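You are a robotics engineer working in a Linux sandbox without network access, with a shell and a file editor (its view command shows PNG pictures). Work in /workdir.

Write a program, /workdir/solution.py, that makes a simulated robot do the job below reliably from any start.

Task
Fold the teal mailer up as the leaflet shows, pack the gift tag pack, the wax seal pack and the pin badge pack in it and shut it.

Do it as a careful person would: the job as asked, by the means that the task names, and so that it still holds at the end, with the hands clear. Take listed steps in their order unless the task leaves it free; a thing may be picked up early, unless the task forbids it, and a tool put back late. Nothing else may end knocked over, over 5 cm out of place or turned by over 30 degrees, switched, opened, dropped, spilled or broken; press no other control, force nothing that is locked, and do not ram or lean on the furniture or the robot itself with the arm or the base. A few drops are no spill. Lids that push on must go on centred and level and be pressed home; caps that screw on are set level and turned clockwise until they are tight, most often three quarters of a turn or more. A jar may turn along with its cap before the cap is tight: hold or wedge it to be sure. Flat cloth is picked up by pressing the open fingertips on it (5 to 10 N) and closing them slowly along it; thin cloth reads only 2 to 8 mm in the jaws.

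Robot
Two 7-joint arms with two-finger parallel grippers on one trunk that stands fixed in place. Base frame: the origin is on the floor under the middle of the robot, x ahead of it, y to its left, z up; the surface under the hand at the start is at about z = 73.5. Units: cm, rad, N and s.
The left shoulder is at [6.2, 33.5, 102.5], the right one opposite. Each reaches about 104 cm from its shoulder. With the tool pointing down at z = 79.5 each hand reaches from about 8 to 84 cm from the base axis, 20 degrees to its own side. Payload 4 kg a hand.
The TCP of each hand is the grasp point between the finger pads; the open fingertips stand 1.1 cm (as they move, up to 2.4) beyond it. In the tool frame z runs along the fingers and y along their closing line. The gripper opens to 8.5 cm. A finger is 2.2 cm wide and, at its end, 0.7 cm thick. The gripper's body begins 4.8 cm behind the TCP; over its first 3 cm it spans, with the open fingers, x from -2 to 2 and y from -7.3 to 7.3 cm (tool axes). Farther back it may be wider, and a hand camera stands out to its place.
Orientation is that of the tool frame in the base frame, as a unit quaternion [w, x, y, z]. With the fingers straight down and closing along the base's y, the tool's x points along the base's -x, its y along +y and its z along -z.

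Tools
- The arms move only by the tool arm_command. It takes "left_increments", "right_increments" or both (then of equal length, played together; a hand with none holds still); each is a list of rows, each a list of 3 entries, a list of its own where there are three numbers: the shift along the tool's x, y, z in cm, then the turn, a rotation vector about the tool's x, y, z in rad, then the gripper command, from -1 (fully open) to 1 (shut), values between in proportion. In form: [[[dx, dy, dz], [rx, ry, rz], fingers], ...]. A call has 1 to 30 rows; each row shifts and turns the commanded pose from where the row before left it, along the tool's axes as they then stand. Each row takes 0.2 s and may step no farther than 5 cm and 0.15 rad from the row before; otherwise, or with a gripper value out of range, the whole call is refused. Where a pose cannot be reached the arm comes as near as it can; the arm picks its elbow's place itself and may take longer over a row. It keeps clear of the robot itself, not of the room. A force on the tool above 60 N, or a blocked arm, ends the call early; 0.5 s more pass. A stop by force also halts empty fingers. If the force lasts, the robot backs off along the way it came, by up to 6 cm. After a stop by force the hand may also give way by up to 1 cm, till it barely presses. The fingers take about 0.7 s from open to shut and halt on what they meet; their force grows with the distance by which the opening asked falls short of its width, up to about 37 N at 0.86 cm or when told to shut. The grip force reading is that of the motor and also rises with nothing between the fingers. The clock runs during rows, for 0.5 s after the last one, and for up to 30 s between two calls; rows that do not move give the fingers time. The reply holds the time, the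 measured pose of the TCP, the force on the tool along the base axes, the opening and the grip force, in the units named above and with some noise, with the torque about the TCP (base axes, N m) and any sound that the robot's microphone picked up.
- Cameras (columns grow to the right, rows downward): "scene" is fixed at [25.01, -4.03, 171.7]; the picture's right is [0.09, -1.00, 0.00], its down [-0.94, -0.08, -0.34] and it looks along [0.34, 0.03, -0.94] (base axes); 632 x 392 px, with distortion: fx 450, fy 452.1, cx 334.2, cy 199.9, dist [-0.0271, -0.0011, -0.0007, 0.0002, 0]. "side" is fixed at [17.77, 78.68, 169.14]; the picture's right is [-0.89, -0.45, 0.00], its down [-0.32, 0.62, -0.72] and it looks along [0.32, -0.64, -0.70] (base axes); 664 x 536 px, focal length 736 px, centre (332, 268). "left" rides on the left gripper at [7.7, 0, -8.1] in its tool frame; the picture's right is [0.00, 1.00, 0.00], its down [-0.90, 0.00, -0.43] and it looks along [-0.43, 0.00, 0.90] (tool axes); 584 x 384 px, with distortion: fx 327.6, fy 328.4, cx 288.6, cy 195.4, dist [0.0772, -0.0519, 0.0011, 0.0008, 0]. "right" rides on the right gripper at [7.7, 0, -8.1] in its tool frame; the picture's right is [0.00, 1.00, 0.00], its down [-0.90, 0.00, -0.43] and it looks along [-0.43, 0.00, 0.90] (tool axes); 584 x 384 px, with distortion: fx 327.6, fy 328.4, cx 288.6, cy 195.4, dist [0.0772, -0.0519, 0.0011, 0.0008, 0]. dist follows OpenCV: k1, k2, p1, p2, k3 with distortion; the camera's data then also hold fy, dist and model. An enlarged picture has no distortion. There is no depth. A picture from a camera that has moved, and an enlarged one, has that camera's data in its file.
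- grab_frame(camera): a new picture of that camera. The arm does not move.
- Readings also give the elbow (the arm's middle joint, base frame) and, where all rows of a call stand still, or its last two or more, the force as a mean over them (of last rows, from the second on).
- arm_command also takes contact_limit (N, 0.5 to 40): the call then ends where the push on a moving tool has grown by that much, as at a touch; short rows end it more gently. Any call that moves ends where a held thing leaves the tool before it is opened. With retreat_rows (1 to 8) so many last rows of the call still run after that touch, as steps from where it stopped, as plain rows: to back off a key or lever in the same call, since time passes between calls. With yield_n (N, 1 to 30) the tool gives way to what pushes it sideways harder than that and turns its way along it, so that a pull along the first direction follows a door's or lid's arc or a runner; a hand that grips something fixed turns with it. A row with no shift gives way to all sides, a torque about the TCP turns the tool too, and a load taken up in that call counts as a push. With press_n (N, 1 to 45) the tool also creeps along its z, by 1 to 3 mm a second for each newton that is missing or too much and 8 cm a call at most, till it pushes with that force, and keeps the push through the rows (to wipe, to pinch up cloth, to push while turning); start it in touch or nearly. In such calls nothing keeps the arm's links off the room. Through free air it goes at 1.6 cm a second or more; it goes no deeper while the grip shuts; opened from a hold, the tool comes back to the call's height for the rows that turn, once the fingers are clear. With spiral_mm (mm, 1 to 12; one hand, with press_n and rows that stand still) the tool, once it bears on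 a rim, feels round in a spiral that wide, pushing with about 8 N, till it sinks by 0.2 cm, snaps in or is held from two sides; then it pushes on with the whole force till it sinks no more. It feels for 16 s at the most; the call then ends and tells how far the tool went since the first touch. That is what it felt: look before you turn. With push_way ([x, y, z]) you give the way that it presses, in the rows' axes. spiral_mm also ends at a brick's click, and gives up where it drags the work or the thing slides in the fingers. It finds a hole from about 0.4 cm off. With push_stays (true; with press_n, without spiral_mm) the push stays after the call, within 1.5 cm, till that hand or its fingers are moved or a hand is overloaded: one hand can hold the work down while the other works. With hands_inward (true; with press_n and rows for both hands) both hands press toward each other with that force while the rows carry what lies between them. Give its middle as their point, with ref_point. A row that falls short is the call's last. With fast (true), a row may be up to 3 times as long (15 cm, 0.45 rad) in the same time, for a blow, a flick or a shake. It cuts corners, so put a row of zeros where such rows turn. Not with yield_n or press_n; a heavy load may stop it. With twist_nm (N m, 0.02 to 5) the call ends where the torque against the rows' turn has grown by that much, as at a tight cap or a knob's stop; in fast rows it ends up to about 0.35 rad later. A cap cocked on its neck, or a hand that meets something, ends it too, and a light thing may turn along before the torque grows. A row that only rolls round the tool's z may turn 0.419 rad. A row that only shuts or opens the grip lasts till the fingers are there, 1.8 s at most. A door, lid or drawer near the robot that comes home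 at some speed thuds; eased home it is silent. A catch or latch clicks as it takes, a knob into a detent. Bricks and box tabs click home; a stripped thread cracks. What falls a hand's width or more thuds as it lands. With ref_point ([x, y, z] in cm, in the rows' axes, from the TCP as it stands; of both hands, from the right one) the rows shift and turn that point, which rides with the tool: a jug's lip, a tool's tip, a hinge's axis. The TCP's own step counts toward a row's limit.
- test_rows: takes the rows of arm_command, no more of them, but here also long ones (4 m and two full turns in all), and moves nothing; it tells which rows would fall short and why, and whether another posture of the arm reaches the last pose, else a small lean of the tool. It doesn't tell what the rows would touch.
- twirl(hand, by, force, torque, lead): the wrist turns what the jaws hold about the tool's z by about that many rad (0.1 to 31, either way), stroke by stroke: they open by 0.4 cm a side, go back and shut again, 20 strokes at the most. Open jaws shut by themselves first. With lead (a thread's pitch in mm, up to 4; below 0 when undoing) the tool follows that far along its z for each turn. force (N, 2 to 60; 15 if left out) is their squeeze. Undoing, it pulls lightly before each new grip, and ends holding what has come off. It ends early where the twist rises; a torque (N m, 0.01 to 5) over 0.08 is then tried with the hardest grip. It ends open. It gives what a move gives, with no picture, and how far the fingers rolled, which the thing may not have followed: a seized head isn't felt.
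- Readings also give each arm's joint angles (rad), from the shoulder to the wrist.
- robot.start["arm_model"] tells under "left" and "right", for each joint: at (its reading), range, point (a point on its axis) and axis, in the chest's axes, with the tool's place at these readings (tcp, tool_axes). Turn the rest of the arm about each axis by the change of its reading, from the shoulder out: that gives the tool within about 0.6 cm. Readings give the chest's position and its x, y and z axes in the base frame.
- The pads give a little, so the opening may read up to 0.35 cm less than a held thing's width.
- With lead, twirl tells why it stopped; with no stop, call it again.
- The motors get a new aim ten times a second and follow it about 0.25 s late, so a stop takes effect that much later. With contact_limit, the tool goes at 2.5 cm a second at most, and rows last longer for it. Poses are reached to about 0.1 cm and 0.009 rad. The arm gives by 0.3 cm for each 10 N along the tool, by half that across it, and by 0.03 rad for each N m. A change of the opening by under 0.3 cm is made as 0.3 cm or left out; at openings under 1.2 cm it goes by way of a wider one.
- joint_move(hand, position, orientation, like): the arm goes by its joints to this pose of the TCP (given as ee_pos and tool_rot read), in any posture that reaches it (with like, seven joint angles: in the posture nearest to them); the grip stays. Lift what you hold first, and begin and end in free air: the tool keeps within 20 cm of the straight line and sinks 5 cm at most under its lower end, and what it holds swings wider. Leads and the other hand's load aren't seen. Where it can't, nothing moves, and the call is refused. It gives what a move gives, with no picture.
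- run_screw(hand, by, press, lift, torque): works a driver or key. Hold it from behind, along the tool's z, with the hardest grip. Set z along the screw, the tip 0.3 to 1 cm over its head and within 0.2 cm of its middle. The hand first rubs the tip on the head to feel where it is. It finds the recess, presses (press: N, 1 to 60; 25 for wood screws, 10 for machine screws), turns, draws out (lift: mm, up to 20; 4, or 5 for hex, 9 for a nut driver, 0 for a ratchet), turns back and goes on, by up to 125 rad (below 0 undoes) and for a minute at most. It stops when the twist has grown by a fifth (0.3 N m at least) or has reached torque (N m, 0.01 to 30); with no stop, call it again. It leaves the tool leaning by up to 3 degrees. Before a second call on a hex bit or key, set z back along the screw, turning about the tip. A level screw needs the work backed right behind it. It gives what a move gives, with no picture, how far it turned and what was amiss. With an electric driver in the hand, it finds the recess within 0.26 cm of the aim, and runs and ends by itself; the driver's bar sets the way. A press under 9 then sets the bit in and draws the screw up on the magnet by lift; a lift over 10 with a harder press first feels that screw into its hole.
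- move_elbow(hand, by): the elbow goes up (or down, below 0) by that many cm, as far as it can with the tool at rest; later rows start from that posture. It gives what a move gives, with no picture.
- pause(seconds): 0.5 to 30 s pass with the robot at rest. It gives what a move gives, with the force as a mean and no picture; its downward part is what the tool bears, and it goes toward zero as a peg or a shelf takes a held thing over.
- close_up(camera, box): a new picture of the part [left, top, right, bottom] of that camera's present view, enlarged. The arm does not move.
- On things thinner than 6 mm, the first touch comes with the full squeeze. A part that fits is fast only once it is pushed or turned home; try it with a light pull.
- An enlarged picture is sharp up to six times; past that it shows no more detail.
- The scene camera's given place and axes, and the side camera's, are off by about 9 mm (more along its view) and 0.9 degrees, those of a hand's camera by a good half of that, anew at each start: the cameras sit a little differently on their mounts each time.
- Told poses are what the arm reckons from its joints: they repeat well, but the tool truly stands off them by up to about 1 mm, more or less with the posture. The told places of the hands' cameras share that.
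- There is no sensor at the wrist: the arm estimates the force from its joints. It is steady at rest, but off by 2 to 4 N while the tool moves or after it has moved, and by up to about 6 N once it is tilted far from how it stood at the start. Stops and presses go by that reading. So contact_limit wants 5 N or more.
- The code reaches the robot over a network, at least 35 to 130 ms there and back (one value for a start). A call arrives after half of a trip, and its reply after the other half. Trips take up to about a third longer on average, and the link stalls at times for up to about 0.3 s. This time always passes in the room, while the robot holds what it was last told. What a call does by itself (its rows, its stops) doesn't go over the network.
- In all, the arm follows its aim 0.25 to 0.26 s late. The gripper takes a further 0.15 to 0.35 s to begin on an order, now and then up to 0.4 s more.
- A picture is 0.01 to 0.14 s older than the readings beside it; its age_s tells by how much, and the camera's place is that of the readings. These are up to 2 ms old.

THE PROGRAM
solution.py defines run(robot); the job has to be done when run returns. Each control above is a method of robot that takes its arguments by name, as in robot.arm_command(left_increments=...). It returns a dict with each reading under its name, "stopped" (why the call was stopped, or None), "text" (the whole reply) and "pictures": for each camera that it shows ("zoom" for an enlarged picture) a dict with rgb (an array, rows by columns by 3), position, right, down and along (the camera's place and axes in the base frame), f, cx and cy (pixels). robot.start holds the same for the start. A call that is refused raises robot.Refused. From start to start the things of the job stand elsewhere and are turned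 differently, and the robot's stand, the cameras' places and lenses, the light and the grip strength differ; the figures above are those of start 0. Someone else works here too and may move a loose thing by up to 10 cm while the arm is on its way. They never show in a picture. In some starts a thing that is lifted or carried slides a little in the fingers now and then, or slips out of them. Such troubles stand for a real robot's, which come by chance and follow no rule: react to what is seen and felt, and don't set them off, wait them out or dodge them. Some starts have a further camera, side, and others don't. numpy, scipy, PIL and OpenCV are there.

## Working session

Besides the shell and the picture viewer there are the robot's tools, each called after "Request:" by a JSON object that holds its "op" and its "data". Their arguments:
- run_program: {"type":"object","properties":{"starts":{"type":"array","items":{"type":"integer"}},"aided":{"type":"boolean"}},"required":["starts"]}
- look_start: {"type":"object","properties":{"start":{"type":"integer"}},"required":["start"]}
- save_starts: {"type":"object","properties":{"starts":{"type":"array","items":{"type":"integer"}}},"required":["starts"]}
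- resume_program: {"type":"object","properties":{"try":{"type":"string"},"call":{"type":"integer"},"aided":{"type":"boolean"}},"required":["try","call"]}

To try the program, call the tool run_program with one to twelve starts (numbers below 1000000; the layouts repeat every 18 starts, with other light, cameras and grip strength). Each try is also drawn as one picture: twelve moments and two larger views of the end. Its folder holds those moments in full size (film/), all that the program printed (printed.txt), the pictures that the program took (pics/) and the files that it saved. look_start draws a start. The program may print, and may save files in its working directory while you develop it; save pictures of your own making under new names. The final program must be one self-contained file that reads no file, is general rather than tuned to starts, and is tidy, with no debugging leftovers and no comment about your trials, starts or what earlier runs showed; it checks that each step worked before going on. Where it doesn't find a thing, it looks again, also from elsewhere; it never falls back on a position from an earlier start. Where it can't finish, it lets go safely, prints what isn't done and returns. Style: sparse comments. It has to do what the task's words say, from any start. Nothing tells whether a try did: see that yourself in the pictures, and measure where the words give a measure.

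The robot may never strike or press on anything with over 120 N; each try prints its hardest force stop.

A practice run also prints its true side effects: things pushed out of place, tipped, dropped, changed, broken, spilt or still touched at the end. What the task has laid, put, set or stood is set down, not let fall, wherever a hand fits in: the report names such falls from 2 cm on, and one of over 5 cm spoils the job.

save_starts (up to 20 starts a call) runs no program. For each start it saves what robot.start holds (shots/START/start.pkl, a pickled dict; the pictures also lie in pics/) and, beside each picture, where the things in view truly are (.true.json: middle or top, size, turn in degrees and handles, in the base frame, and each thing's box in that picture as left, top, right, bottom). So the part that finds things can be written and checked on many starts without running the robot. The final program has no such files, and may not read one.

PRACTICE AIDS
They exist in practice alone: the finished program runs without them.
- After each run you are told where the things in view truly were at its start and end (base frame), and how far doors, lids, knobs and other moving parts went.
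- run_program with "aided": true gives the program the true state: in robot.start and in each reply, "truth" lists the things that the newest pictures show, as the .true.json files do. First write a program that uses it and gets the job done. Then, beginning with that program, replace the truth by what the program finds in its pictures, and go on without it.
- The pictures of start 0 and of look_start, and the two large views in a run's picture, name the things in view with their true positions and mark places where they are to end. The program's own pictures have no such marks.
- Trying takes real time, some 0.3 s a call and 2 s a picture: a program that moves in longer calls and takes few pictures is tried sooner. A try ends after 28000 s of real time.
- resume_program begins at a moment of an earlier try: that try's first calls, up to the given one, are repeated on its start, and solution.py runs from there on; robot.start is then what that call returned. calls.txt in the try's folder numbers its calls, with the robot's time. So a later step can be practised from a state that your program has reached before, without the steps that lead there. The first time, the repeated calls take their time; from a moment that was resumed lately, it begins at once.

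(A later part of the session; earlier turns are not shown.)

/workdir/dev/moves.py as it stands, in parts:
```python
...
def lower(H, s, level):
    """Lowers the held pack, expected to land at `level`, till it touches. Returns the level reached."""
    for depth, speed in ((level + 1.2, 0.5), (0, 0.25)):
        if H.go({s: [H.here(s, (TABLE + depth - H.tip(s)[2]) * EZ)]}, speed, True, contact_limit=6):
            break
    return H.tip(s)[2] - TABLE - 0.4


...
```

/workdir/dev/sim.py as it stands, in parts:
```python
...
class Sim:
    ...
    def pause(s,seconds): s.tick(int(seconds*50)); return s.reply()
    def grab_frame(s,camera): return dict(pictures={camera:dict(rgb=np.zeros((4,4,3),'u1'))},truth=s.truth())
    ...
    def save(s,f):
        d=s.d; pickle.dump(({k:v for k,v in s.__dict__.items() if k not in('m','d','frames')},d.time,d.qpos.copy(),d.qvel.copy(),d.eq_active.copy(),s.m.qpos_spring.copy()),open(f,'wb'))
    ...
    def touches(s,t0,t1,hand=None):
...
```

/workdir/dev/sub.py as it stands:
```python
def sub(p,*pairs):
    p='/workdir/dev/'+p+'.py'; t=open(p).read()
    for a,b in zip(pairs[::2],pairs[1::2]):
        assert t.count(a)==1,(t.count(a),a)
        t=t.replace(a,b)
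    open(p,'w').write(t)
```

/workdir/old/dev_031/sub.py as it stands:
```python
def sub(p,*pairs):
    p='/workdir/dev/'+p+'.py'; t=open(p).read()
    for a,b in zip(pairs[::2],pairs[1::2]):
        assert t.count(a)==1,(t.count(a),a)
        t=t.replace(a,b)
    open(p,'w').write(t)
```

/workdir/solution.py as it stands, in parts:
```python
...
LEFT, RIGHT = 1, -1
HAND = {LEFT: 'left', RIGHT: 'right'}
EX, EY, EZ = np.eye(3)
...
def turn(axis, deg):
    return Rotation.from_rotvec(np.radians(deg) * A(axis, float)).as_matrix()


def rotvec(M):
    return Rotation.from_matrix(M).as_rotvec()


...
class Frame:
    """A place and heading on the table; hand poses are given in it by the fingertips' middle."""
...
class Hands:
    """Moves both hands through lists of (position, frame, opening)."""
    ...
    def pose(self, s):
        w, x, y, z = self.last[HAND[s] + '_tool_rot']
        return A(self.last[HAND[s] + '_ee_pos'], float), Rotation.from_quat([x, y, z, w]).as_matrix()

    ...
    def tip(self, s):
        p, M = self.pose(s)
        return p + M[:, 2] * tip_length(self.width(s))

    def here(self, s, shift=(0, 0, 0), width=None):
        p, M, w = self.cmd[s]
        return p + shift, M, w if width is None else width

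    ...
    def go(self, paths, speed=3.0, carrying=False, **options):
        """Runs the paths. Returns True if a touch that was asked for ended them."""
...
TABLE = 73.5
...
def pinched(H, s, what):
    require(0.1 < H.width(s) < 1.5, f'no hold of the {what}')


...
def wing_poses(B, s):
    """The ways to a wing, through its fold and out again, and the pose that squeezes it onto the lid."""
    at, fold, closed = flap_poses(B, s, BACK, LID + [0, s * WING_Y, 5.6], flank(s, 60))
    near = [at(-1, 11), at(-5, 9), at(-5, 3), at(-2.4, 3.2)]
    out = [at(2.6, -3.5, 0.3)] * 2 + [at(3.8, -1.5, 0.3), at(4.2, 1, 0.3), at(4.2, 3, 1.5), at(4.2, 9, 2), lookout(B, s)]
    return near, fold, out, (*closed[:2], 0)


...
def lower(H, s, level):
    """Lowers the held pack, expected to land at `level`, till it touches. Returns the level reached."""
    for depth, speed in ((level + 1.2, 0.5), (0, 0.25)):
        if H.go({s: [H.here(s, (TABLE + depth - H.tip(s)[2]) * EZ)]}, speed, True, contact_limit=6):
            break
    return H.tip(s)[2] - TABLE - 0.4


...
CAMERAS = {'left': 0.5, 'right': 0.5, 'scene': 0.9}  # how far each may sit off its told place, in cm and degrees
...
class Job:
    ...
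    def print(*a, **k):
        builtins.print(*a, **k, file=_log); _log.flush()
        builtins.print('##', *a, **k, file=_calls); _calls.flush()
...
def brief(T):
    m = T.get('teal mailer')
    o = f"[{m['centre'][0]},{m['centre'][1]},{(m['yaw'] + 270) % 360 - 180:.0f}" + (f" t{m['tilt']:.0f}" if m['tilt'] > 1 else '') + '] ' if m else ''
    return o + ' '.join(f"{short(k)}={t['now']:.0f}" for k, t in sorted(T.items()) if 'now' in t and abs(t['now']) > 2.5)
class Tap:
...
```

Request:
{"op": "resume_program", "data": {"try": "034_start71", "call": 295, "aided": true}}

```text
start 71: the program ran to its end; ended at 498 s after 4 calls; force stops 0; side effects: order box lid is still touched; order box right dust is still touched; picture: runs/036_start71/film.png
truly, at the start (base frame, cm): teal mailer middle [60.8, -1.9, 73.6], turned -57.0 degrees; gift tag pack middle [66.5, 23.6, 74.3], turned 128.0 degrees; teal mailer inside top [61.2, -1.7, 73.8], turned -57.0 degrees; wax seal pack middle [53.6, -34.7, 74.3], turned -9.0 degrees; pin badge pack middle [78.0, -31.6, 74.3], turned 47.0 degrees; folded white t-shirt middle [62.1, -50.9, 78.7], turned -90.0 degrees; teal mailer left inner wall middle [50.4, 14.4, 73.6], turned to 0.0 degrees (shut 90.0, open 0.0); teal mailer left wall top middle [52.2, 11.5, 73.6], turned to 0.0 degrees (shut 90.0, open 0.0); teal mailer left outer wall middle [54.1, 8.6, 73.6], turned to -0.0 degrees (shut 90.0, open 0.0); folded white t-shirt middle [62.7, -51.5, 76.6], turned -89.0 degrees; teal mailer left back ear middle [62.1, 12.7, 73.6], turned to 0.0 degrees (shut 90.0, open 0.0); folded white t-shirt middle [63.0, -51.0, 74.5], turned -91.0 degrees; teal mailer right front ear middle [59.6, -16.5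, 73.6], turned to -0.0 degrees (shut 90.0, open 0.0); teal mailer left front ear middle [47.1, 3.1, 73.6], turned to -0.0 degrees (shut 90.0, open 0.0); teal mailer left lid wing middle [70.4, 16.6, 73.6], turned to 0.0 degrees (shut 90.0, open 0.0); teal mailer right inner wall middle [71.3, -18.3, 73.6], turned to 0.0 degrees (shut 90.0, open 0.0)
truly, at the end (base frame, cm): teal mailer middle [52.5, -1.4, 73.6], turned -89.0 degrees; gift tag pack middle [53.1, -1.1, 74.6], turned 2.0 degrees; teal mailer inside top [52.9, -1.4, 73.8], turned -89.0 degrees; wax seal pack middle [53.4, -1.3, 76.2], turned 2.0 degrees; pin badge pack middle [53.2, -1.3, 77.8], turned -178.0 degrees; teal mailer right lid wing middle [56.8, -7.9, 85.8], turned to 134.7 degrees (shut 90.0, open 0.0); teal mailer left lid wing middle [58.2, 9.2, 85.8], turned to 0.1 degrees (shut 90.0, open 0.0); teal mailer lid middle [58.4, -1.3, 85.7], turned to -0.4 degrees (shut 90.0, open 0.0); teal mailer right wall top middle [52.7, -10.5, 80.0], turned to 80.4 degrees (shut 90.0, open 0.0); teal mailer tuck flap middle [56.4, -1.4, 93.4], turned to 44.1 degrees (shut 90.0, open 0.0); teal mailer right back ear middle [55.9, -10.4, 76.7], turned to 89.5 degrees (shut 90.0, open 0.0); teal mailer right inner wall middle [52.7, -10.1, 77.0], turned to 98.8 degrees (shut 90.0, open 0.0); teal mailer right outer wall middle [52.7, -10.8, 76.8], turned to 89.6 degrees (shut 90.0, open 0.0); teal mailer left wall top middle [52.3, 7.6, 80.0], turned to 80.9 degrees (shut 90.0, open 0.0); teal mailer left back ear middle [55.6, 7.6, 76.7], turned to 89.5 degrees (shut 90.0, open 0.0); teal mailer right front ear middle [49.4, -10.5, 76.7], turned to 89.5 degrees (shut 90.0, open 0.0)
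truly, parts that move: teal mailer left inner wall turns from 90 (shut) to 0 (open) degrees: 0 at the start, 0 to 107.8 on the way, 98.4 at the end; teal mailer left wall top turns from 90 (shut) to 0 (open) degrees: 0 at the start, 0 to 98.7 on the way, 80.9 at the end; teal mailer left outer wall turns from 90 (shut) to 0 (open) degrees: -0 at the start, -9.4 to 90.4 on the way, 89.6 at the end; teal mailer left back ear turns from 90 (shut) to 0 (open) degrees: 0 at the start, -28.3 to 167.2 on the way, 89.5 at the end; teal mailer right front ear turns from 90 (shut) to 0 (open) degrees: -0 at the start, -37.6 to 172 on the way, 89.5 at the end; teal mailer left front ear turns from 90 (shut) to 0 (open) degrees: -0 at the start, -37.5 to 172 on the way, 89.5 at the end; teal mailer left lid wing turns from 90 (shut) to 0 (open) degrees: 0 at the start, -0.4 to 1.5 on the way, 0.1 at the end; teal mailer right inner wall turns from 90 (shut) to 0 (open) degrees: 0 at the start, 0 to 110 on the way, 98.8 at the end
```

```bash
cd /workdir; d=$(ls -d runs/* | tail -1); echo $d; cat $d/log.txt | cut -c1-600; ls $d/pics
```

```text
runs/036_start71
[52.5,-1.5,1] lbe=90 lwt=81 rbe=90 rfe=90 riw=99 rlw=135 row=90 rwt=80 tf=44 |left [60.99, 11.97, 86.65] F[-0.2, -1.1, -3.7] w1.31 g0.1 |right [56.96, -9.35, 86.68] F[-1.2, -1.6, 5.3] w3.12 g1.1 t: 496.1
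left_ee_pos: [60.99, 11.97, 86.65]
left_tool_rot: [-0.354, -0.612, 0.613, -0.353]
left_force: [-0.2, -1.1, -3.7]
left_torque: [-0.13, 0.03, -0.3]
left_width: 1.31
left_gripper_force: 0.1
left_joint angles: [-0.482, 1.126, -0.723, 1.436, -0.529, 0.888, 2.03]
left_elbow: [39.19, 51.12, 120.98
[52.5,-1.4,1] lbe=90 lwt=81 rbe=90 rfe=90 riw=99 rlw=135 row=90 rwt=80 tf=44
337_left.json
337_left.png
338_right.json
338_right.png
339_scene.json
339_scene.png
```

```bash
cd /workdir; cat > dev/t_wing.py <<'E'

def run(robot):
    R = Tap(robot); H = Hands(R)
    p, M = H.pose(LEFT); q, N, w = wing_poses(Frame([0, 0, TABLE]), LEFT)[0][-1]
    yaw = np.degrees(rotvec(M @ N.T)[2]); o = p - turn(EZ, yaw) @ (q - TABLE * EZ)
    B = Frame([*o[:2], TABLE], yaw); print(B.o, B.yaw)
    near, fold, out, squeeze = (dict(zip(HAND, ways)) for ways in zip(*(wing_poses(B, s) for s in HAND)))
    H.cmd = {LEFT: near[LEFT][-1], RIGHT: out[RIGHT][0]}
    if VARIANT == 0:
        H.go({LEFT: near[LEFT][-1:] * 4 + fold[LEFT] + [squeeze[LEFT]] * 3, RIGHT: [squeeze[RIGHT]] * 10 + out[RIGHT][:1]})
    else:
        H.go({RIGHT: [squeeze[RIGHT]] * 3})
        H.go({LEFT: fold[LEFT] + [squeeze[LEFT]] * 3})
    H.go(out)
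    R.pause(seconds=1)
    for c in CAMERAS: R.grab_frame(camera=c)
    print(brief(R.fresh))
E
./B tap t_wing; echo "VARIANT = 0" >> solution.py
```

```text
1435 solution.py
```

Request:
{"op": "resume_program", "data": {"try": "034_start71", "call": 295, "aided": true}}

```text
start 71: the program ran to its end; ended at 506 s after 6 calls; force stops 0; side effects: none; picture: runs/037_start71/film.png
truly, at the start (base frame, cm): teal mailer middle [60.8, -1.9, 73.6], turned -57.0 degrees; gift tag pack middle [66.5, 23.6, 74.3], turned 128.0 degrees; teal mailer inside top [61.2, -1.7, 73.8], turned -57.0 degrees; wax seal pack middle [53.6, -34.7, 74.3], turned -9.0 degrees; pin badge pack middle [78.0, -31.6, 74.3], turned 47.0 degrees; folded white t-shirt middle [62.1, -50.9, 78.7], turned -90.0 degrees; teal mailer left inner wall middle [50.4, 14.4, 73.6], turned to 0.0 degrees (shut 90.0, open 0.0); teal mailer left wall top middle [52.2, 11.5, 73.6], turned to 0.0 degrees (shut 90.0, open 0.0); teal mailer left outer wall middle [54.1, 8.6, 73.6], turned to -0.0 degrees (shut 90.0, open 0.0); folded white t-shirt middle [62.7, -51.5, 76.6], turned -89.0 degrees; teal mailer left back ear middle [62.1, 12.7, 73.6], turned to 0.0 degrees (shut 90.0, open 0.0); folded white t-shirt middle [63.0, -51.0, 74.5], turned -91.0 degrees; teal mailer right front ear middle [59.6, -16.5, 73.6], turned to -0.0 degrees (shut 90.0, open 0.0); teal mailer left front ear middle [47.1, 3.1, 73.6], turned to -0.0 degrees (shut 90.0, open 0.0); teal mailer left lid wing middle [70.4, 16.6, 73.6], turned to 0.0 degrees (shut 90.0, open 0.0); teal mailer right inner wall middle [71.3, -18.3, 73.6], turned to 0.0 degrees (shut 90.0, open 0.0)
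truly, at the end (base frame, cm): teal mailer middle [52.4, -1.8, 73.6], turned -91.0 degrees; gift tag pack middle [52.9, -1.5, 74.6], turned 0.0 degrees; teal mailer inside top [52.8, -1.8, 73.8], turned -91.0 degrees; wax seal pack middle [53.2, -1.7, 76.2], turned 0.0 degrees; pin badge pack middle [53.0, -1.6, 77.8], turned 180.0 degrees; teal mailer left lid wing middle [56.0, 6.3, 85.8], turned to 91.2 degrees (shut 90.0, open 0.0); teal mailer right lid wing middle [55.7, -9.9, 85.8], turned to 92.9 degrees (shut 90.0, open 0.0); teal mailer left wall top middle [52.5, 7.2, 80.0], turned to 80.9 degrees (shut 90.0, open 0.0); teal mailer right wall top middle [52.2, -10.8, 80.0], turned to 80.4 degrees (shut 90.0, open 0.0); teal mailer left outer wall middle [52.6, 7.6, 76.8], turned to 89.6 degrees (shut 90.0, open 0.0); teal mailer left front ear middle [49.3, 7.3, 76.7], turned to 89.5 degrees (shut 90.0, open 0.0); teal mailer right outer wall middle [52.2, -11.1, 76.8], turned to 89.6 degrees (shut 90.0, open 0.0); teal mailer left inner wall middle [52.5, 6.9, 77.0], turned to 98.4 degrees (shut 90.0, open 0.0); teal mailer right inner wall middle [52.2, -10.4, 77.0], turned to 98.8 degrees (shut 90.0, open 0.0); teal mailer right front ear middle [48.9, -10.7, 76.7], turned to 89.5 degrees (shut 90.0, open 0.0); teal mailer right back ear middle [55.5, -10.9, 76.7], turned to 89.5 degrees (shut 90.0, open 0.0)
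truly, parts that move: teal mailer left inner wall turns from 90 (shut) to 0 (open) degrees: 0 at the start, 0 to 98.4 on the way, 98.4 at the end; teal mailer left wall top turns from 90 (shut) to 0 (open) degrees: 0 at the start, 0 to 80.9 on the way, 80.9 at the end; teal mailer left outer wall turns from 90 (shut) to 0 (open) degrees: -0 at the start, -0 to 89.6 on the way, 89.6 at the end; teal mailer left back ear turns from 90 (shut) to 0 (open) degrees: 0 at the start, 0 to 0 on the way, 0 at the end; teal mailer right front ear turns from 90 (shut) to 0 (open) degrees: -0 at the start, -0 to 89.5 on the way, 89.5 at the end; teal mailer left front ear turns from 90 (shut) to 0 (open) degrees: -0 at the start, -0 to 89.5 on the way, 89.5 at the end; teal mailer left lid wing turns from 90 (shut) to 0 (open) degrees: 0 at the start, 0 to 172 on the way, 91.2 at the end; teal mailer right inner wall turns from 90 (shut) to 0 (open) degrees: 0 at the start, 0 to 98.8 on the way, 98.8 at the end
```

```bash
cd /workdir; d=$(ls -d runs/* | tail -1); echo $d; sed -E 's/ (lbe|lfe|liw|low|lwt|rbe|rfe|riw|row|rwt|fw)=[0-9]+//g' $d/calls_full.txt | cut -c1-300
```

```text
runs/037_start71
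## [51.71 -2.08 73.5 ] -0.11067379582986378
#1 _run_module_as_main._run_code t=500.1 [52.1,-1.5,0] llw=172 rlw=141 tf=44 |l [57.7  5.3 86.6] F[-2  0 -2] w0.83 g19.4 |r [57.  -9.3 86.6] F[ 1 -2  4] w3.12 g0.6
#2 _run_module_as_main._run_code t=503.6 [52.4,-1.8,-1] llw=91 rlw=93 |l [50.8 22.4 93.2] F[ 1  0 -2] w6.88 g0.1 |r [ 50.9 -26.5  93.2] F[0 0 4] w7.12 g0.0
## [52.4,-1.8,-1] llw=91 rlw=93
```

```bash
cd /workdir; ./B tap t_peek
```

```text
1425 solution.py
```

Request:
{"op": "resume_program", "data": {"try": "034_start71", "call": 296, "aided": true}}

```text
start 71: the program ran to its end; ended at 502 s after 4 calls; force stops 0; side effects: order box lid is still touched; order box right dust is still touched; picture: runs/038_start71/film.png
truly, at the start (base frame, cm): teal mailer middle [60.8, -1.9, 73.6], turned -57.0 degrees; gift tag pack middle [66.5, 23.6, 74.3], turned 128.0 degrees; teal mailer inside top [61.2, -1.7, 73.8], turned -57.0 degrees; wax seal pack middle [53.6, -34.7, 74.3], turned -9.0 degrees; pin badge pack middle [78.0, -31.6, 74.3], turned 47.0 degrees; folded white t-shirt middle [62.1, -50.9, 78.7], turned -90.0 degrees; teal mailer left inner wall middle [50.4, 14.4, 73.6], turned to 0.0 degrees (shut 90.0, open 0.0); teal mailer left wall top middle [52.2, 11.5, 73.6], turned to 0.0 degrees (shut 90.0, open 0.0); teal mailer left outer wall middle [54.1, 8.6, 73.6], turned to -0.0 degrees (shut 90.0, open 0.0); folded white t-shirt middle [62.7, -51.5, 76.6], turned -89.0 degrees; teal mailer left back ear middle [62.1, 12.7, 73.6], turned to 0.0 degrees (shut 90.0, open 0.0); folded white t-shirt middle [63.0, -51.0, 74.5], turned -91.0 degrees; teal mailer right front ear middle [59.6, -16.5, 73.6], turned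 to -0.0 degrees (shut 90.0, open 0.0); teal mailer left front ear middle [47.1, 3.1, 73.6], turned to -0.0 degrees (shut 90.0, open 0.0); teal mailer left lid wing middle [70.4, 16.6, 73.6], turned to 0.0 degrees (shut 90.0, open 0.0); teal mailer right inner wall middle [71.3, -18.3, 73.6], turned to 0.0 degrees (shut 90.0, open 0.0)
truly, at the end (base frame, cm): teal mailer middle [50.1, -2.5, 73.6], turned -69.0 degrees; gift tag pack middle [50.3, -2.2, 74.6], turned 23.0 degrees; teal mailer inside top [50.5, -2.4, 73.8], turned -69.0 degrees; wax seal pack middle [50.7, -2.3, 76.2], turned 23.0 degrees; pin badge pack middle [50.4, -2.3, 77.8], turned -157.0 degrees; teal mailer right lid wing middle [56.4, -7.1, 85.8], turned to 137.8 degrees (shut 90.0, open 0.0); teal mailer lid middle [55.6, -0.5, 85.7], turned to -0.2 degrees (shut 90.0, open 0.0); teal mailer left lid wing middle [51.6, 9.3, 85.8], turned to 5.3 degrees (shut 90.0, open 0.0); teal mailer right wall top middle [53.3, -11.0, 80.0], turned to 80.4 degrees (shut 90.0, open 0.0); teal mailer tuck flap middle [53.7, -1.2, 93.4], turned to 43.9 degrees (shut 90.0, open 0.0); teal mailer right inner wall middle [53.2, -10.6, 77.0], turned to 98.8 degrees (shut 90.0, open 0.0); teal mailer right outer wall middle [53.4, -11.3, 76.8], turned to 89.6 degrees (shut 90.0, open 0.0); teal mailer back wall middle [55.6, -0.4, 76.8], turned to 90.3 degrees (shut 90.0, open 0.0); teal mailer left wall top middle [46.9, 5.9, 80.0], turned to 80.9 degrees (shut 90.0, open 0.0); teal mailer left back ear middle [49.9, 7.0, 76.7], turned to 89.5 degrees (shut 90.0, open 0.0); teal mailer left inner wall middle [47.0, 5.5, 77.0], turned to 98.4 degrees (shut 90.0, open 0.0)
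truly, parts that move: teal mailer left inner wall turns from 90 (shut) to 0 (open) degrees: 0 at the start, 0 to 98.4 on the way, 98.4 at the end; teal mailer left wall top turns from 90 (shut) to 0 (open) degrees: 0 at the start, 0 to 80.9 on the way, 80.9 at the end; teal mailer left outer wall turns from 90 (shut) to 0 (open) degrees: -0 at the start, -0 to -0 on the way, -0 at the end; teal mailer left back ear turns from 90 (shut) to 0 (open) degrees: 0 at the start, 0 to 89.5 on the way, 89.5 at the end; teal mailer right front ear turns from 90 (shut) to 0 (open) degrees: -0 at the start, -0 to 89.5 on the way, 89.5 at the end; teal mailer left front ear turns from 90 (shut) to 0 (open) degrees: -0 at the start, -0 to -0 on the way, -0 at the end; teal mailer left lid wing turns from 90 (shut) to 0 (open) degrees: 0 at the start, 0 to 5.3 on the way, 5.3 at the end; teal mailer right inner wall turns from 90 (shut) to 0 (open) degrees: 0 at the start, 0 to 98.8 on the way, 98.8 at the end
```

```bash
cd /workdir; d=$(ls -d runs/* | tail -1); echo $d; sed -n '1p;$p' $d/log.txt | cut -c1-400; ls $d/pics
```

```text
runs/038_start71
[50.1,-2.6,21] bw=90 llw=5 lwt=81 rbe=90 rfe=90 riw=99 rlw=138 row=90 rwt=80 tf=44 |left [57.79, 5.31, 86.65] F[-1.2, -0.5, -2.1] w0.0 g18.1 |right [56.93, -9.32, 86.68] F[1.9, -0.9, 4.6] w3.04 g0.2 t: 500.1
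[50.1,-2.5,21] bw=90 lbe=90 liw=98 llw=5 lwt=81 rbe=90 rfe=90 riw=99 rlw=138 row=90 rwt=80 tf=44
339_left.json
339_left.png
340_right.json
340_right.png
341_scene.json
341_scene.png
```

```bash
cd /workdir; python3 - <<'E'
exec(open('dev/sub.py').read())
sub('moves','''    H.go({LEFT: near[LEFT][-1:] * 4 + fold[LEFT] + [squeeze[LEFT]] * 3, RIGHT: [squeeze[RIGHT]] * 10 + out[RIGHT][:1]})
''','''    H.go({RIGHT: [squeeze[RIGHT]] * 3})
    pinched(H, RIGHT, 'lid')
    H.go({LEFT: fold[LEFT] + [squeeze[LEFT]] * 3, RIGHT: [squeeze[RIGHT]] * len(fold[LEFT]) + out[RIGHT][:1]})
''')
sub('t_wing','''        H.go({LEFT: fold[LEFT] + [squeeze[LEFT]] * 3})
''','''        pinched(H, RIGHT, 'lid')
        H.go({LEFT: fold[LEFT] + [squeeze[LEFT]] * 3, RIGHT: [squeeze[RIGHT]] * len(fold[LEFT]) + out[RIGHT][:1]})
''')
E
./B tap t_wing; echo "VARIANT = 1" >> solution.py
```

```text
1438 solution.py
```

Request:
{"op": "resume_program", "data": {"try": "034_start71", "call": 295, "aided": true}}

```text
start 71: the program ran to its end; ended at 506 s after 7 calls; force stops 0; side effects: none; picture: runs/039_start71/film.png
truly, at the start (base frame, cm): teal mailer middle [60.8, -1.9, 73.6], turned -57.0 degrees; gift tag pack middle [66.5, 23.6, 74.3], turned 128.0 degrees; teal mailer inside top [61.2, -1.7, 73.8], turned -57.0 degrees; wax seal pack middle [53.6, -34.7, 74.3], turned -9.0 degrees; pin badge pack middle [78.0, -31.6, 74.3], turned 47.0 degrees; folded white t-shirt middle [62.1, -50.9, 78.7], turned -90.0 degrees; teal mailer left inner wall middle [50.4, 14.4, 73.6], turned to 0.0 degrees (shut 90.0, open 0.0); teal mailer left wall top middle [52.2, 11.5, 73.6], turned to 0.0 degrees (shut 90.0, open 0.0); teal mailer left outer wall middle [54.1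, 8.6, 73.6], turned to -0.0 degrees (shut 90.0, open 0.0); folded white t-shirt middle [62.7, -51.5, 76.6], turned -89.0 degrees; teal mailer left back ear middle [62.1, 12.7, 73.6], turned to 0.0 degrees (shut 90.0, open 0.0); folded white t-shirt middle [63.0, -51.0, 74.5], turned -91.0 degrees; teal mailer right front ear middle [59.6, -16.5, 73.6], turned to -0.0 degrees (shut 90.0, open 0.0); teal mailer left front ear middle [47.1, 3.1, 73.6], turned to -0.0 degrees (shut 90.0, open 0.0); teal mailer left lid wing middle [70.4, 16.6, 73.6], turned to 0.0 degrees (shut 90.0, open 0.0); teal mailer right inner wall middle [71.3, -18.3, 73.6], turned to 0.0 degrees (shut 90.0, open 0.0)
truly, at the end (base frame, cm): teal mailer middle [52.4, -2.2, 73.6], turned -91.0 degrees; gift tag pack middle [53.0, -1.9, 74.6], turned 1.0 degrees; teal mailer inside top [52.8, -2.2, 73.8], turned -91.0 degrees; wax seal pack middle [53.3, -2.1, 76.2], turned 1.0 degrees; pin badge pack middle [53.0, -2.1, 77.8], turned -179.0 degrees; teal mailer right lid wing middle [55.8, -10.3, 85.8], turned to 95.1 degrees (shut 90.0, open 0.0); teal mailer left lid wing middle [56.0, 5.9, 85.8], turned to 91.7 degrees (shut 90.0, open 0.0); teal mailer right wall top middle [52.3, -11.3, 80.0], turned to 80.4 degrees (shut 90.0, open 0.0); teal mailer left wall top middle [52.5, 6.8, 80.0], turned to 80.9 degrees (shut 90.0, open 0.0); teal mailer right outer wall middle [52.3, -11.6, 76.8], turned to 89.6 degrees (shut 90.0, open 0.0); teal mailer left outer wall middle [52.5, 7.1, 76.8], turned to 89.6 degrees (shut 90.0, open 0.0); teal mailer right inner wall middle [52.3, -10.9, 77.0], turned to 98.8 degrees (shut 90.0, open 0.0); teal mailer right front ear middle [49.0, -11.2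, 76.7], turned to 89.5 degrees (shut 90.0, open 0.0); teal mailer left front ear middle [49.2, 6.8, 76.7], turned to 89.5 degrees (shut 90.0, open 0.0); teal mailer left inner wall middle [52.5, 6.4, 77.0], turned to 98.4 degrees (shut 90.0, open 0.0); teal mailer tuck flap middle [56.3, -2.3, 93.4], turned to 44.0 degrees (shut 90.0, open 0.0)
truly, parts that move: teal mailer left inner wall turns from 90 (shut) to 0 (open) degrees: 0 at the start, 0 to 98.4 on the way, 98.4 at the end; teal mailer left wall top turns from 90 (shut) to 0 (open) degrees: 0 at the start, 0 to 80.9 on the way, 80.9 at the end; teal mailer left outer wall turns from 90 (shut) to 0 (open) degrees: -0 at the start, -0 to 89.6 on the way, 89.6 at the end; teal mailer left back ear turns from 90 (shut) to 0 (open) degrees: 0 at the start, 0 to 0 on the way, 0 at the end; teal mailer right front ear turns from 90 (shut) to 0 (open) degrees: -0 at the start, -0 to 89.5 on the way, 89.5 at the end; teal mailer left front ear turns from 90 (shut) to 0 (open) degrees: -0 at the start, -0 to 89.5 on the way, 89.5 at the end; teal mailer left lid wing turns from 90 (shut) to 0 (open) degrees: 0 at the start, 0 to 172 on the way, 91.7 at the end; teal mailer right inner wall turns from 90 (shut) to 0 (open) degrees: 0 at the start, 0 to 98.8 on the way, 98.8 at the end
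```

```bash
cd /workdir; d=$(ls -d runs/* | tail -1); echo $d; sed -E 's/ (lbe|lfe|liw|low|lwt|rbe|rfe|riw|row|rwt|fw)=[0-9]+//g' $d/calls_full.txt | cut -c1-300; grep -h "flaps.wing " runs/025_*/calls_full.txt runs/031_*/calls_full.txt | grep -oE "\|r .* w[01]\.[0-9]+ g[0-9]{2}\.[0-9]" | grep -oE "w[0-9.]+ g[0-9.]+" | sort | tr '\n' ';'
```

```text
runs/039_start71
## [51.71 -2.08 73.5 ] -0.11067379582986378
#1 _run_module_as_main._run_code t=497.6 [52.4,-1.3,-1] bw=90 rlw=172 tf=44 |r [57.8 -9.4 86.7] F[-1 -1  6] w0.67 g22.9
#2 _run_module_as_main._run_code t=500.4 [52.1,-1.8,1] llw=172 rlw=141 tf=44 |l [57.8  5.3 86.7] F[-1  0 -1] w0.8 g23.0 |r [56.9 -9.4 86.7] F[ 0 -1  2] w3.04 g0.1
#3 _run_module_as_main._run_code t=504.0 [52.4,-2.2,-1] llw=92 rlw=95 |l [50.8 22.4 93.2] F[ 0  0 -2] w6.88 g0.2 |r [ 50.9 -26.5  93.1] F[ 2 -1  3] w7.15 g0.1
## [52.4,-2.2,-1] llw=92 rlw=95 tf=44
w0.72 g38.5;w0.73 g23.7;w0.73 g36.7;w0.75 g19.9;w0.76 g12.6;w0.76 g22.4;w0.76 g27.0;w0.76 g34.1;w0.76 g34.5;w0.76 g36.9;w0.77 g39.6;w0.78 g24.8;w0.78 g27.9;w0.78 g39.5;w0.79 g29.1;w0.8 g26.0;w0.8 g43.6;w0.81 g24.3;w0.81 g24.7;w0.81 g39.2;w0.96 g19.5;
```

```bash
cd /workdir; python3 - <<'E'
exec(open('dev/sub.py').read())
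sub('moves','H.go({RIGHT: [squeeze[RIGHT]] * 3})','H.go({RIGHT: [squeeze[RIGHT]] * 5})')
E
cat > dev/t_peek2.py <<'E'

def run(robot):
    R = Tap(robot); r = robot.start; H = Hands(R)
    print(brief(R.fresh), *(f"|{h} {r[h + '_ee_pos']} F{r[h + '_force']} w{r[h + '_width']} g{r[h + '_gripper_force']}" for h in ['left']), r['stopped'])
    R.pause(seconds=0.5)
    for c in CAMERAS: R.grab_frame(camera=c)
    print(brief(R.fresh), R.fresh.get('gift tag pack'))
    H.cmd[LEFT] = (*H.pose(LEFT), 4.8)
    print(lower(H, LEFT, 0.3))
E
./B tap t_peek2
```

```text
1429 solution.py
```

Request:
{"op": "resume_program", "data": {"try": "034_start71", "call": 209, "aided": true}}

```text
start 71: the program ran to its end; ended at 359 s after 6 calls; force stops 0; side effects: order tags is still touched; picture: runs/040_start71/film.png
truly, at the start (base frame, cm): teal mailer middle [60.8, -1.9, 73.6], turned -57.0 degrees; gift tag pack middle [66.5, 23.6, 74.3], turned 128.0 degrees; teal mailer inside top [61.2, -1.7, 73.8], turned -57.0 degrees; wax seal pack middle [53.6, -34.7, 74.3], turned -9.0 degrees; pin badge pack middle [78.0, -31.6, 74.3], turned 47.0 degrees; folded white t-shirt middle [62.1, -50.9, 78.7], turned -90.0 degrees; teal mailer left inner wall middle [50.4, 14.4, 73.6], turned to 0.0 degrees (shut 90.0, open 0.0); teal mailer left wall top middle [52.2, 11.5, 73.6], turned to 0.0 degrees (shut 90.0, open 0.0); teal mailer left outer wall middle [54.1, 8.6, 73.6], turned to -0.0 degrees (shut 90.0, open 0.0); folded white t-shirt middle [62.7, -51.5, 76.6], turned -89.0 degrees; teal mailer left back ear middle [62.1, 12.7, 73.6], turned to 0.0 degrees (shut 90.0, open 0.0); folded white t-shirt middle [63.0, -51.0, 74.5], turned -91.0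 degrees; teal mailer right front ear middle [59.6, -16.5, 73.6], turned to -0.0 degrees (shut 90.0, open 0.0); teal mailer left front ear middle [47.1, 3.1, 73.6], turned to -0.0 degrees (shut 90.0, open 0.0); teal mailer left lid wing middle [70.4, 16.6, 73.6], turned to 0.0 degrees (shut 90.0, open 0.0); teal mailer right inner wall middle [71.3, -18.3, 73.6], turned to 0.0 degrees (shut 90.0, open 0.0)
truly, at the end (base frame, cm): teal mailer middle [51.8, -2.0, 73.6], turned -90.0 degrees; gift tag pack middle [52.4, -1.7, 74.6], turned 0.0 degrees; teal mailer inside top [52.2, -2.0, 73.8], turned -90.0 degrees; wax seal pack middle [53.6, -34.7, 74.3], turned -9.0 degrees; pin badge pack middle [73.8, -32.9, 74.3], turned 55.0 degrees; teal mailer back wall middle [57.8, -2.0, 76.8], turned to 89.3 degrees (shut 90.0, open 0.0); teal mailer front wall middle [45.9, -2.0, 76.8], turned to 89.7 degrees (shut 90.0, open 0.0); teal mailer left inner wall middle [51.8, 6.6, 77.0], turned to 98.4 degrees (shut 90.0, open 0.0); teal mailer right inner wall middle [51.9, -10.6, 77.0], turned to 98.8 degrees (shut 90.0, open 0.0); teal mailer left outer wall middle [51.8, 7.4, 76.8], turned to 89.6 degrees (shut 90.0, open 0.0); teal mailer left back ear middle [55.1, 7.0, 76.7], turned to 89.5 degrees (shut 90.0, open 0.0); teal mailer left wall top middle [51.8, 7.0, 80.0], turned to 80.9 degrees (shut 90.0, open 0.0); teal mailer left front ear middle [48.5, 7.0, 76.7], turned to 89.5 degrees (shut 90.0, open 0.0); teal mailer right back ear middle [55.2, -11.0, 76.7], turned to 89.5 degrees (shut 90.0, open 0.0); teal mailer right outer wall middle [51.9, -11.3, 76.8], turned to 89.6 degrees (shut 90.0, open 0.0); teal mailer right wall top middle [51.9, -11.0,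 80.0], turned to 80.4 degrees (shut 90.0, open 0.0)
truly, parts that move: teal mailer left inner wall turns from 90 (shut) to 0 (open) degrees: 0 at the start, 0 to 107.8 on the way, 98.4 at the end; teal mailer left wall top turns from 90 (shut) to 0 (open) degrees: 0 at the start, 0 to 98.7 on the way, 80.9 at the end; teal mailer left outer wall turns from 90 (shut) to 0 (open) degrees: -0 at the start, -9.4 to 90.4 on the way, 89.6 at the end; teal mailer left back ear turns from 90 (shut) to 0 (open) degrees: 0 at the start, -28.3 to 167.2 on the way, 89.5 at the end; teal mailer right front ear turns from 90 (shut) to 0 (open) degrees: -0 at the start, -37.6 to 172 on the way, 89.5 at the end; teal mailer left front ear turns from 90 (shut) to 0 (open) degrees: -0 at the start, -37.5 to 172 on the way, 89.5 at the end; teal mailer left lid wing turns from 90 (shut) to 0 (open) degrees: 0 at the start, -0.4 to 1.5 on the way, -0.2 at the end; teal mailer right inner wall turns from 90 (shut) to 0 (open) degrees: 0 at the start, 0 to 110 on the way, 98.8 at the end
```

```bash
cd /workdir; d=$(ls -d runs/* | tail -1); echo $d; sed -E 's/ (lbe|lfe|liw|low|lwt|rbe|rfe|riw|row|rwt|fw)=[0-9]+//g' $d/calls_full.txt | cut -c1-330; python3 - <<E
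from PIL import Image
import glob
fs=sorted(glob.glob('$d/pics/*.png'))[-3:]
W=Image.new('RGB',(584*2,384))
for i,f in enumerate(fs[:2]): W.paste(Image.open(f).convert('RGB'),(584*i,0))
W.save('v/p71.png')
E
```

```text
runs/040_start71
## [51.8,-2.0,0] bw=89 |left [52.43, -1.72, 81.98] F[-1.3, -0.7, -0.2] w5.15 g9.2 stopped in row 5 (left hand): the force on the tool changed by as much as was asked; the commanded pose now lies on the row's line, as far along as the tool got
## [51.8,-2.0,0] bw=89 {'name': 'gift tag pack', 'centre': [52.4, -1.7, 80.2], 'size': [8.8, 5.2, 1.6], 'yaw': 0.0, 'tilt': 0, 'foot_top_z': [79.3, 81.0]}
#5 _run_code.lower t=357.1 [51.8,-2.0,0] bw=89 |l [52.4 -1.8 77. ] F[ 0 -2  1] w5.15 g8.8
#6 _run_code.lower t=358.7 [51.8,-2.0,0] bw=89 |l [52.4 -1.8 76.4] F[-1 -2  2] w5.15 g8.3
##   #6 _run_code.lower  stopped in row 5 (left hand): the force on the tool changed by as much as was asked; the commanded pose now lies on the row's line, as far along as the tool got / 
## 0.44837617442468625
```

View /workdir/v/p71.png

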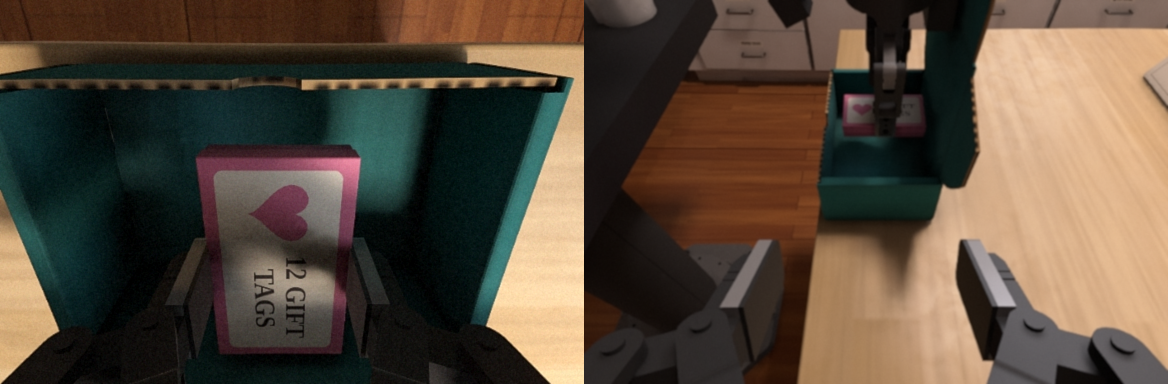

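```bash
cd /workdir; python3 - <<'E'
exec(open('dev/sub.py').read())
sub('moves','''till it touches. Returns the level reached."""
    for depth, speed in ((level + 1.2, 0.5), (0, 0.25)):
        if H.go({s: [H.here(s, (TABLE + depth - H.tip(s)[2]) * EZ)]}, speed, True, contact_limit=6):
            break
''','''till it touches; an early touch must be felt twice. Returns the level reached."""
    for depth, speed in ((level + 1.2, 0.5), (0, 0.25)):
        H.go({s: [H.here(s, (TABLE + depth - H.tip(s)[2]) * EZ)]}, speed, True, contact_limit=6)
''')
E
./B; md5sum solution.py; cp solution.py old/solution_clean_041.py; diff old/solution_clean_034.py solution.py
```

```text
1323 solution.py
8fb95d616f9437df60aadf5d1a804c78  solution.py
783c783,785
<     H.go({LEFT: near[LEFT][-1:] * 4 + fold[LEFT] + [squeeze[LEFT]] * 3, RIGHT: [squeeze[RIGHT]] * 10 + out[RIGHT][:1]})
---
>     H.go({RIGHT: [squeeze[RIGHT]] * 5})
>     pinched(H, RIGHT, 'lid')
>     H.go({LEFT: fold[LEFT] + [squeeze[LEFT]] * 3, RIGHT: [squeeze[RIGHT]] * len(fold[LEFT]) + out[RIGHT][:1]})
851c853
<     """Lowers the held pack, expected to land at `level`, till it touches. Returns the level reached."""
---
>     """Lowers the held pack, expected to land at `level`, till it touches; an early touch must be felt twice. Returns the level reached."""
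853,854c855
<         if H.go({s: [H.here(s, (TABLE + depth - H.tip(s)[2]) * EZ)]}, speed, True, contact_limit=6):
<             break
---
>         H.go({s: [H.here(s, (TABLE + depth - H.tip(s)[2]) * EZ)]}, speed, True, contact_limit=6)
```

Request:
{"op": "run_program", "data": {"starts": [66,72,73,74,75,77,79,86,89,106]}}

```text
start 66: the program ran to its end; ended at 462 s after 294 calls; force stops 0; side effects: none; picture: runs/041_start66/film.png
truly, at the start (base frame, cm): teal mailer middle [59.0, -0.1, 73.6], turned -110.0 degrees; gift tag pack middle [78.3, 25.8, 74.3], turned -11.0 degrees; teal mailer inside top [59.4, -0.3, 73.8], turned -110.0 degrees; wax seal pack middle [64.7, -27.5, 74.3], turned -43.0 degrees; pin badge pack middle [79.3, -24.2, 74.3], turned 23.0 degrees; teal mailer left front ear middle [54.7, 13.9, 73.6], turned to -0.0 degrees (shut 90.0, open 0.0); teal mailer left outer wall middle [63.3, 11.6, 73.6], turned to -0.0 degrees (shut 90.0, open 0.0); teal mailer front wall middle [50.5, 3.0, 73.6], turned to 0.0 degrees (shut 90.0, open 0.0); teal mailer left wall top middle [64.5, 14.9, 73.6], turned to 0.0 degrees (shut 90.0, open 0.0); teal mailer left inner wall middle [65.7, 18.1, 73.6], turned to 0.0 degrees (shut 90.0, open 0.0); teal mailer right inner wall middle [52.3, -18.3, 73.6], turned to 0.0 degrees (shut 90.0, open 0.0); teal mailer right wall top middle [53.5, -15.1, 73.6], turned to 0.0 degrees (shut 90.0, open 0.0); teal mailer right outer wall middle [54.7, -11.8, 73.6], turned to -0.0 degrees (shut 90.0, open 0.0); teal mailer left back ear middle [71.4, 7.7, 73.6], turned to 0.0 degrees (shut 90.0, open 0.0); teal mailer right front ear middle [46.6, -7.9, 73.6], turned to -0.0 degrees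 (shut 90.0, open 0.0); teal mailer right back ear middle [63.4, -14.1, 73.6], turned to 0.0 degrees (shut 90.0, open 0.0)
truly, at the end (base frame, cm): teal mailer middle [53.6, -1.2, 73.6], turned -93.0 degrees; gift tag pack middle [54.2, -0.8, 74.6], turned -3.0 degrees; teal mailer inside top [54.0, -1.2, 73.8], turned -93.0 degrees; wax seal pack middle [54.2, -1.4, 76.2], turned -4.0 degrees; pin badge pack middle [54.3, -1.2, 77.8], turned 177.0 degrees; teal mailer left wall top middle [54.1, 7.8, 80.0], turned to 80.6 degrees (shut 90.0, open 0.0); teal mailer right wall top middle [53.2, -10.2, 80.0], turned to 79.9 degrees (shut 90.0, open 0.0); teal mailer right outer wall middle [53.1, -10.5, 76.8], turned to 89.6 degrees (shut 90.0, open 0.0); teal mailer left outer wall middle [54.1, 8.2, 76.8], turned to 89.6 degrees (shut 90.0, open 0.0); teal mailer right front ear middle [49.9, -10.0, 76.7], turned to 89.5 degrees (shut 90.0, open 0.0); teal mailer left front ear middle [50.8, 8.0, 76.7], turned to 89.5 degrees (shut 90.0, open 0.0); teal mailer right inner wall middle [53.2, -9.8, 77.0], turned to 99.3 degrees (shut 90.0, open 0.0); teal mailer left inner wall middle [54.1, 7.5, 77.0], turned to 98.7 degrees (shut 90.0, open 0.0); teal mailer left lid wing middle [54.1, 7.0, 77.4], turned to 91.3 degrees (shut 90.0, open 0.0); teal mailer right lid wing middle [53.3, -9.2, 77.4], turned to 94.8 degrees (shut 90.0, open 0.0); teal mailer left back ear middle [57.3, 7.7, 76.6], turned to 89.5 degrees (shut 90.0, open 0.0)
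truly, parts that move: teal mailer left front ear turns from 90 (shut) to 0 (open) degrees: -0 at the start, -39.9 to 172 on the way, 89.5 at the end; teal mailer left outer wall turns from 90 (shut) to 0 (open) degrees: -0 at the start, -11.6 to 90.4 on the way, 89.6 at the end; teal mailer front wall turns from 90 (shut) to 0 (open) degrees: 0 at the start, 0 to 153.6 on the way, 89.3 at the end; teal mailer left wall top turns from 90 (shut) to 0 (open) degrees: 0 at the start, 0 to 98.4 on the way, 80.6 at the end; teal mailer left inner wall turns from 90 (shut) to 0 (open) degrees: 0 at the start, 0 to 111.7 on the way, 98.7 at the end; teal mailer right inner wall turns from 90 (shut) to 0 (open) degrees: 0 at the start, 0 to 105.3 on the way, 99.3 at the end; teal mailer right wall top turns from 90 (shut) to 0 (open) degrees: 0 at the start, -0.5 to 98.3 on the way, 79.9 at the end; teal mailer right outer wall turns from 90 (shut) to 0 (open) degrees: -0 at the start, -0.1 to 90.8 on the way, 89.6 at the end
The mailer is folded, packed and shut.

start 72: the program ran to its end; ended at 477 s after 291 calls; force stops 0; side effects: none; picture: runs/041_start72/film.png
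truly, at the start (base frame, cm): teal mailer middle [56.6, -6.4, 73.6], turned -92.0 degrees; gift tag pack middle [48.7, 21.3, 74.3], turned 104.0 degrees; teal mailer inside top [57.0, -6.5, 73.8], turned -92.0 degrees; wax seal pack middle [52.8, -34.2, 74.3], turned -104.0 degrees; pin badge pack middle [69.5, -28.7, 74.3], turned -68.0 degrees; folded white t-shirt middle [57.1, -50.9, 78.7], turned -90.0 degrees; folded white t-shirt middle [57.7, -51.5, 76.6], turned -89.0 degrees; teal mailer left front ear middle [48.1, 5.5, 73.6], turned to -0.0 degrees (shut 90.0, open 0.0); folded white t-shirt middle [58.0, -51.0, 74.5], turned -91.0 degrees; teal mailer front wall middle [47.6, -6.1, 73.6], turned to 0.0 degrees (shut 90.0, open 0.0); teal mailer right inner wall middle [55.9, -25.8, 73.6], turned to 0.0 degrees (shut 90.0, open 0.0); teal mailer left outer wall middle [57.0, 6.1, 73.6], turned to -0.0 degrees (shut 90.0, open 0.0); teal mailer right wall top middle [56.1, -22.4, 73.6], turned to 0.0 degrees (shut 90.0, open 0.0); teal mailer left wall top middle [57.2, 9.5, 73.6], turned to 0.0 degrees (shut 90.0, open 0.0); teal mailer left inner wall middle [57.3, 13.0, 73.6], turned to 0.0 degrees (shut 90.0, open 0.0); teal mailer right outer wall middle [56.2, -18.9, 73.6], turned to -0.0 degrees (shut 90.0, open 0.0)
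truly, at the end (base frame, cm): teal mailer middle [50.2, -7.0, 73.6], turned -90.0 degrees; gift tag pack middle [50.8, -6.9, 74.6], turned 0.0 degrees; teal mailer inside top [50.6, -7.0, 73.8], turned -90.0 degrees; wax seal pack middle [50.7, -7.5, 76.2], turned 0.0 degrees; pin badge pack middle [50.7, -7.3, 77.8], turned 1.0 degrees; teal mailer right wall top middle [50.2, -16.1, 80.0], turned to 81.0 degrees (shut 90.0, open 0.0); teal mailer left wall top middle [50.2, 2.0, 80.0], turned to 80.3 degrees (shut 90.0, open 0.0); teal mailer right outer wall middle [50.2, -16.4, 76.8], turned to 89.6 degrees (shut 90.0, open 0.0); teal mailer left outer wall middle [50.2, 2.3, 76.8], turned to 89.6 degrees (shut 90.0, open 0.0); teal mailer right front ear middle [46.9, -16.1, 76.7], turned to 89.5 degrees (shut 90.0, open 0.0); teal mailer right inner wall middle [50.2, -15.7, 77.0], turned to 98.2 degrees (shut 90.0, open 0.0); teal mailer left front ear middle [46.9, 2.0, 76.7], turned to 89.5 degrees (shut 90.0, open 0.0); teal mailer left inner wall middle [50.2, 1.6, 77.0], turned to 98.9 degrees (shut 90.0, open 0.0); teal mailer left lid wing middle [50.3, 1.1, 77.4], turned to 91.6 degrees (shut 90.0, open 0.0); teal mailer right lid wing middle [50.3, -15.0, 77.4], turned to 95.8 degrees (shut 90.0, open 0.0); teal mailer right back ear middle [53.4, -16.0, 76.6], turned to 89.5 degrees (shut 90.0, open 0.0)
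truly, parts that move: teal mailer left front ear turns from 90 (shut) to 0 (open) degrees: -0 at the start, -43.9 to 172 on the way, 89.5 at the end; teal mailer front wall turns from 90 (shut) to 0 (open) degrees: 0 at the start, 0 to 153.6 on the way, 89.3 at the end; teal mailer right inner wall turns from 90 (shut) to 0 (open) degrees: 0 at the start, 0 to 108.2 on the way, 98.2 at the end; teal mailer left outer wall turns from 90 (shut) to 0 (open) degrees: -0 at the start, -11.8 to 90.4 on the way, 89.6 at the end; teal mailer right wall top turns from 90 (shut) to 0 (open) degrees: 0 at the start, -0.5 to 98.3 on the way, 81 at the end; teal mailer left wall top turns from 90 (shut) to 0 (open) degrees: 0 at the start, 0 to 99.4 on the way, 80.3 at the end; teal mailer left inner wall turns from 90 (shut) to 0 (open) degrees: 0 at the start, 0 to 104.5 on the way, 98.9 at the end; teal mailer right outer wall turns from 90 (shut) to 0 (open) degrees: -0 at the start, -0.1 to 91 on the way, 89.6 at the end
The mailer is folded, packed and shut.

start 73: the program ran to its end; ended at 491 s after 302 calls; force stops 0; side effects: none; picture: runs/041_start73/film.png
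truly, at the start (base frame, cm): teal mailer middle [61.4, 2.6, 73.6], turned -65.0 degrees; gift tag pack middle [55.3, 30.1, 74.3], turned 140.0 degrees; teal mailer inside top [61.7, 2.8, 73.8], turned -65.0 degrees; wax seal pack middle [48.6, -21.6, 74.3], turned 86.0 degrees; pin badge pack middle [71.2, -25.1, 74.3], turned 167.0 degrees; teal mailer left inner wall middle [53.1, 20.2, 73.6], turned to 0.0 degrees (shut 90.0, open 0.0); teal mailer left wall top middle [54.6, 17.1, 73.6], turned to 0.0 degrees (shut 90.0, open 0.0); teal mailer left outer wall middle [56.1, 13.9, 73.6], turned to -0.0 degrees (shut 90.0, open 0.0); folded white t-shirt middle [62.1, -45.9, 78.7], turned -90.0 degrees; teal mailer left front ear middle [48.4, 9.3, 73.6], turned to -0.0 degrees (shut 90.0, open 0.0); teal mailer right front ear middle [58.3, -11.7, 73.6], turned to -0.0 degrees (shut 90.0, open 0.0); folded white t-shirt middle [62.7, -46.5, 76.6], turned -89.0 degrees; teal mailer left back ear middle [64.5, 16.9, 73.6], turned to 0.0 degrees (shut 90.0, open 0.0); teal mailer right inner wall middle [69.7, -15.0, 73.6], turned to 0.0 degrees (shut 90.0, open 0.0); folded white t-shirt middle [63.0, -46.1, 74.5], turned -91.0 degrees; teal mailer right wall top middle [68.2, -11.9, 73.6], turned to 0.0 degrees (shut 90.0, open 0.0)
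truly, at the end (base frame, cm): teal mailer middle [53.4, 2.3, 73.6], turned -92.0 degrees; gift tag pack middle [53.9, 2.6, 74.6], turned -2.0 degrees; teal mailer inside top [53.8, 2.3, 73.8], turned -92.0 degrees; wax seal pack middle [54.0, 2.3, 76.2], turned 179.0 degrees; pin badge pack middle [54.1, 2.1, 77.8], turned 178.0 degrees; teal mailer right wall top middle [53.0, -6.7, 80.0], turned to 79.8 degrees (shut 90.0, open 0.0); teal mailer left wall top middle [53.8, 11.3, 80.0], turned to 80.7 degrees (shut 90.0, open 0.0); teal mailer right outer wall middle [53.0, -7.0, 76.8], turned to 89.6 degrees (shut 90.0, open 0.0); teal mailer left outer wall middle [53.8, 11.7, 76.8], turned to 89.6 degrees (shut 90.0, open 0.0); teal mailer right inner wall middle [53.0, -6.3, 77.0], turned to 99.4 degrees (shut 90.0, open 0.0); teal mailer left front ear middle [50.5, 11.5, 76.7], turned to 89.5 degrees (shut 90.0, open 0.0); teal mailer left inner wall middle [53.8, 11.0, 77.0], turned to 98.6 degrees (shut 90.0, open 0.0); teal mailer right lid wing middle [53.1, -5.7, 77.4], turned to 94.9 degrees (shut 90.0, open 0.0); teal mailer left lid wing middle [53.8, 10.4, 77.4], turned to 92.0 degrees (shut 90.0, open 0.0); teal mailer left back ear middle [57.0, 11.2, 76.6], turned to 89.5 degrees (shut 90.0, open 0.0); teal mailer lid middle [53.4, 2.3, 79.7], turned to 91.1 degrees (shut 90.0, open 0.0)
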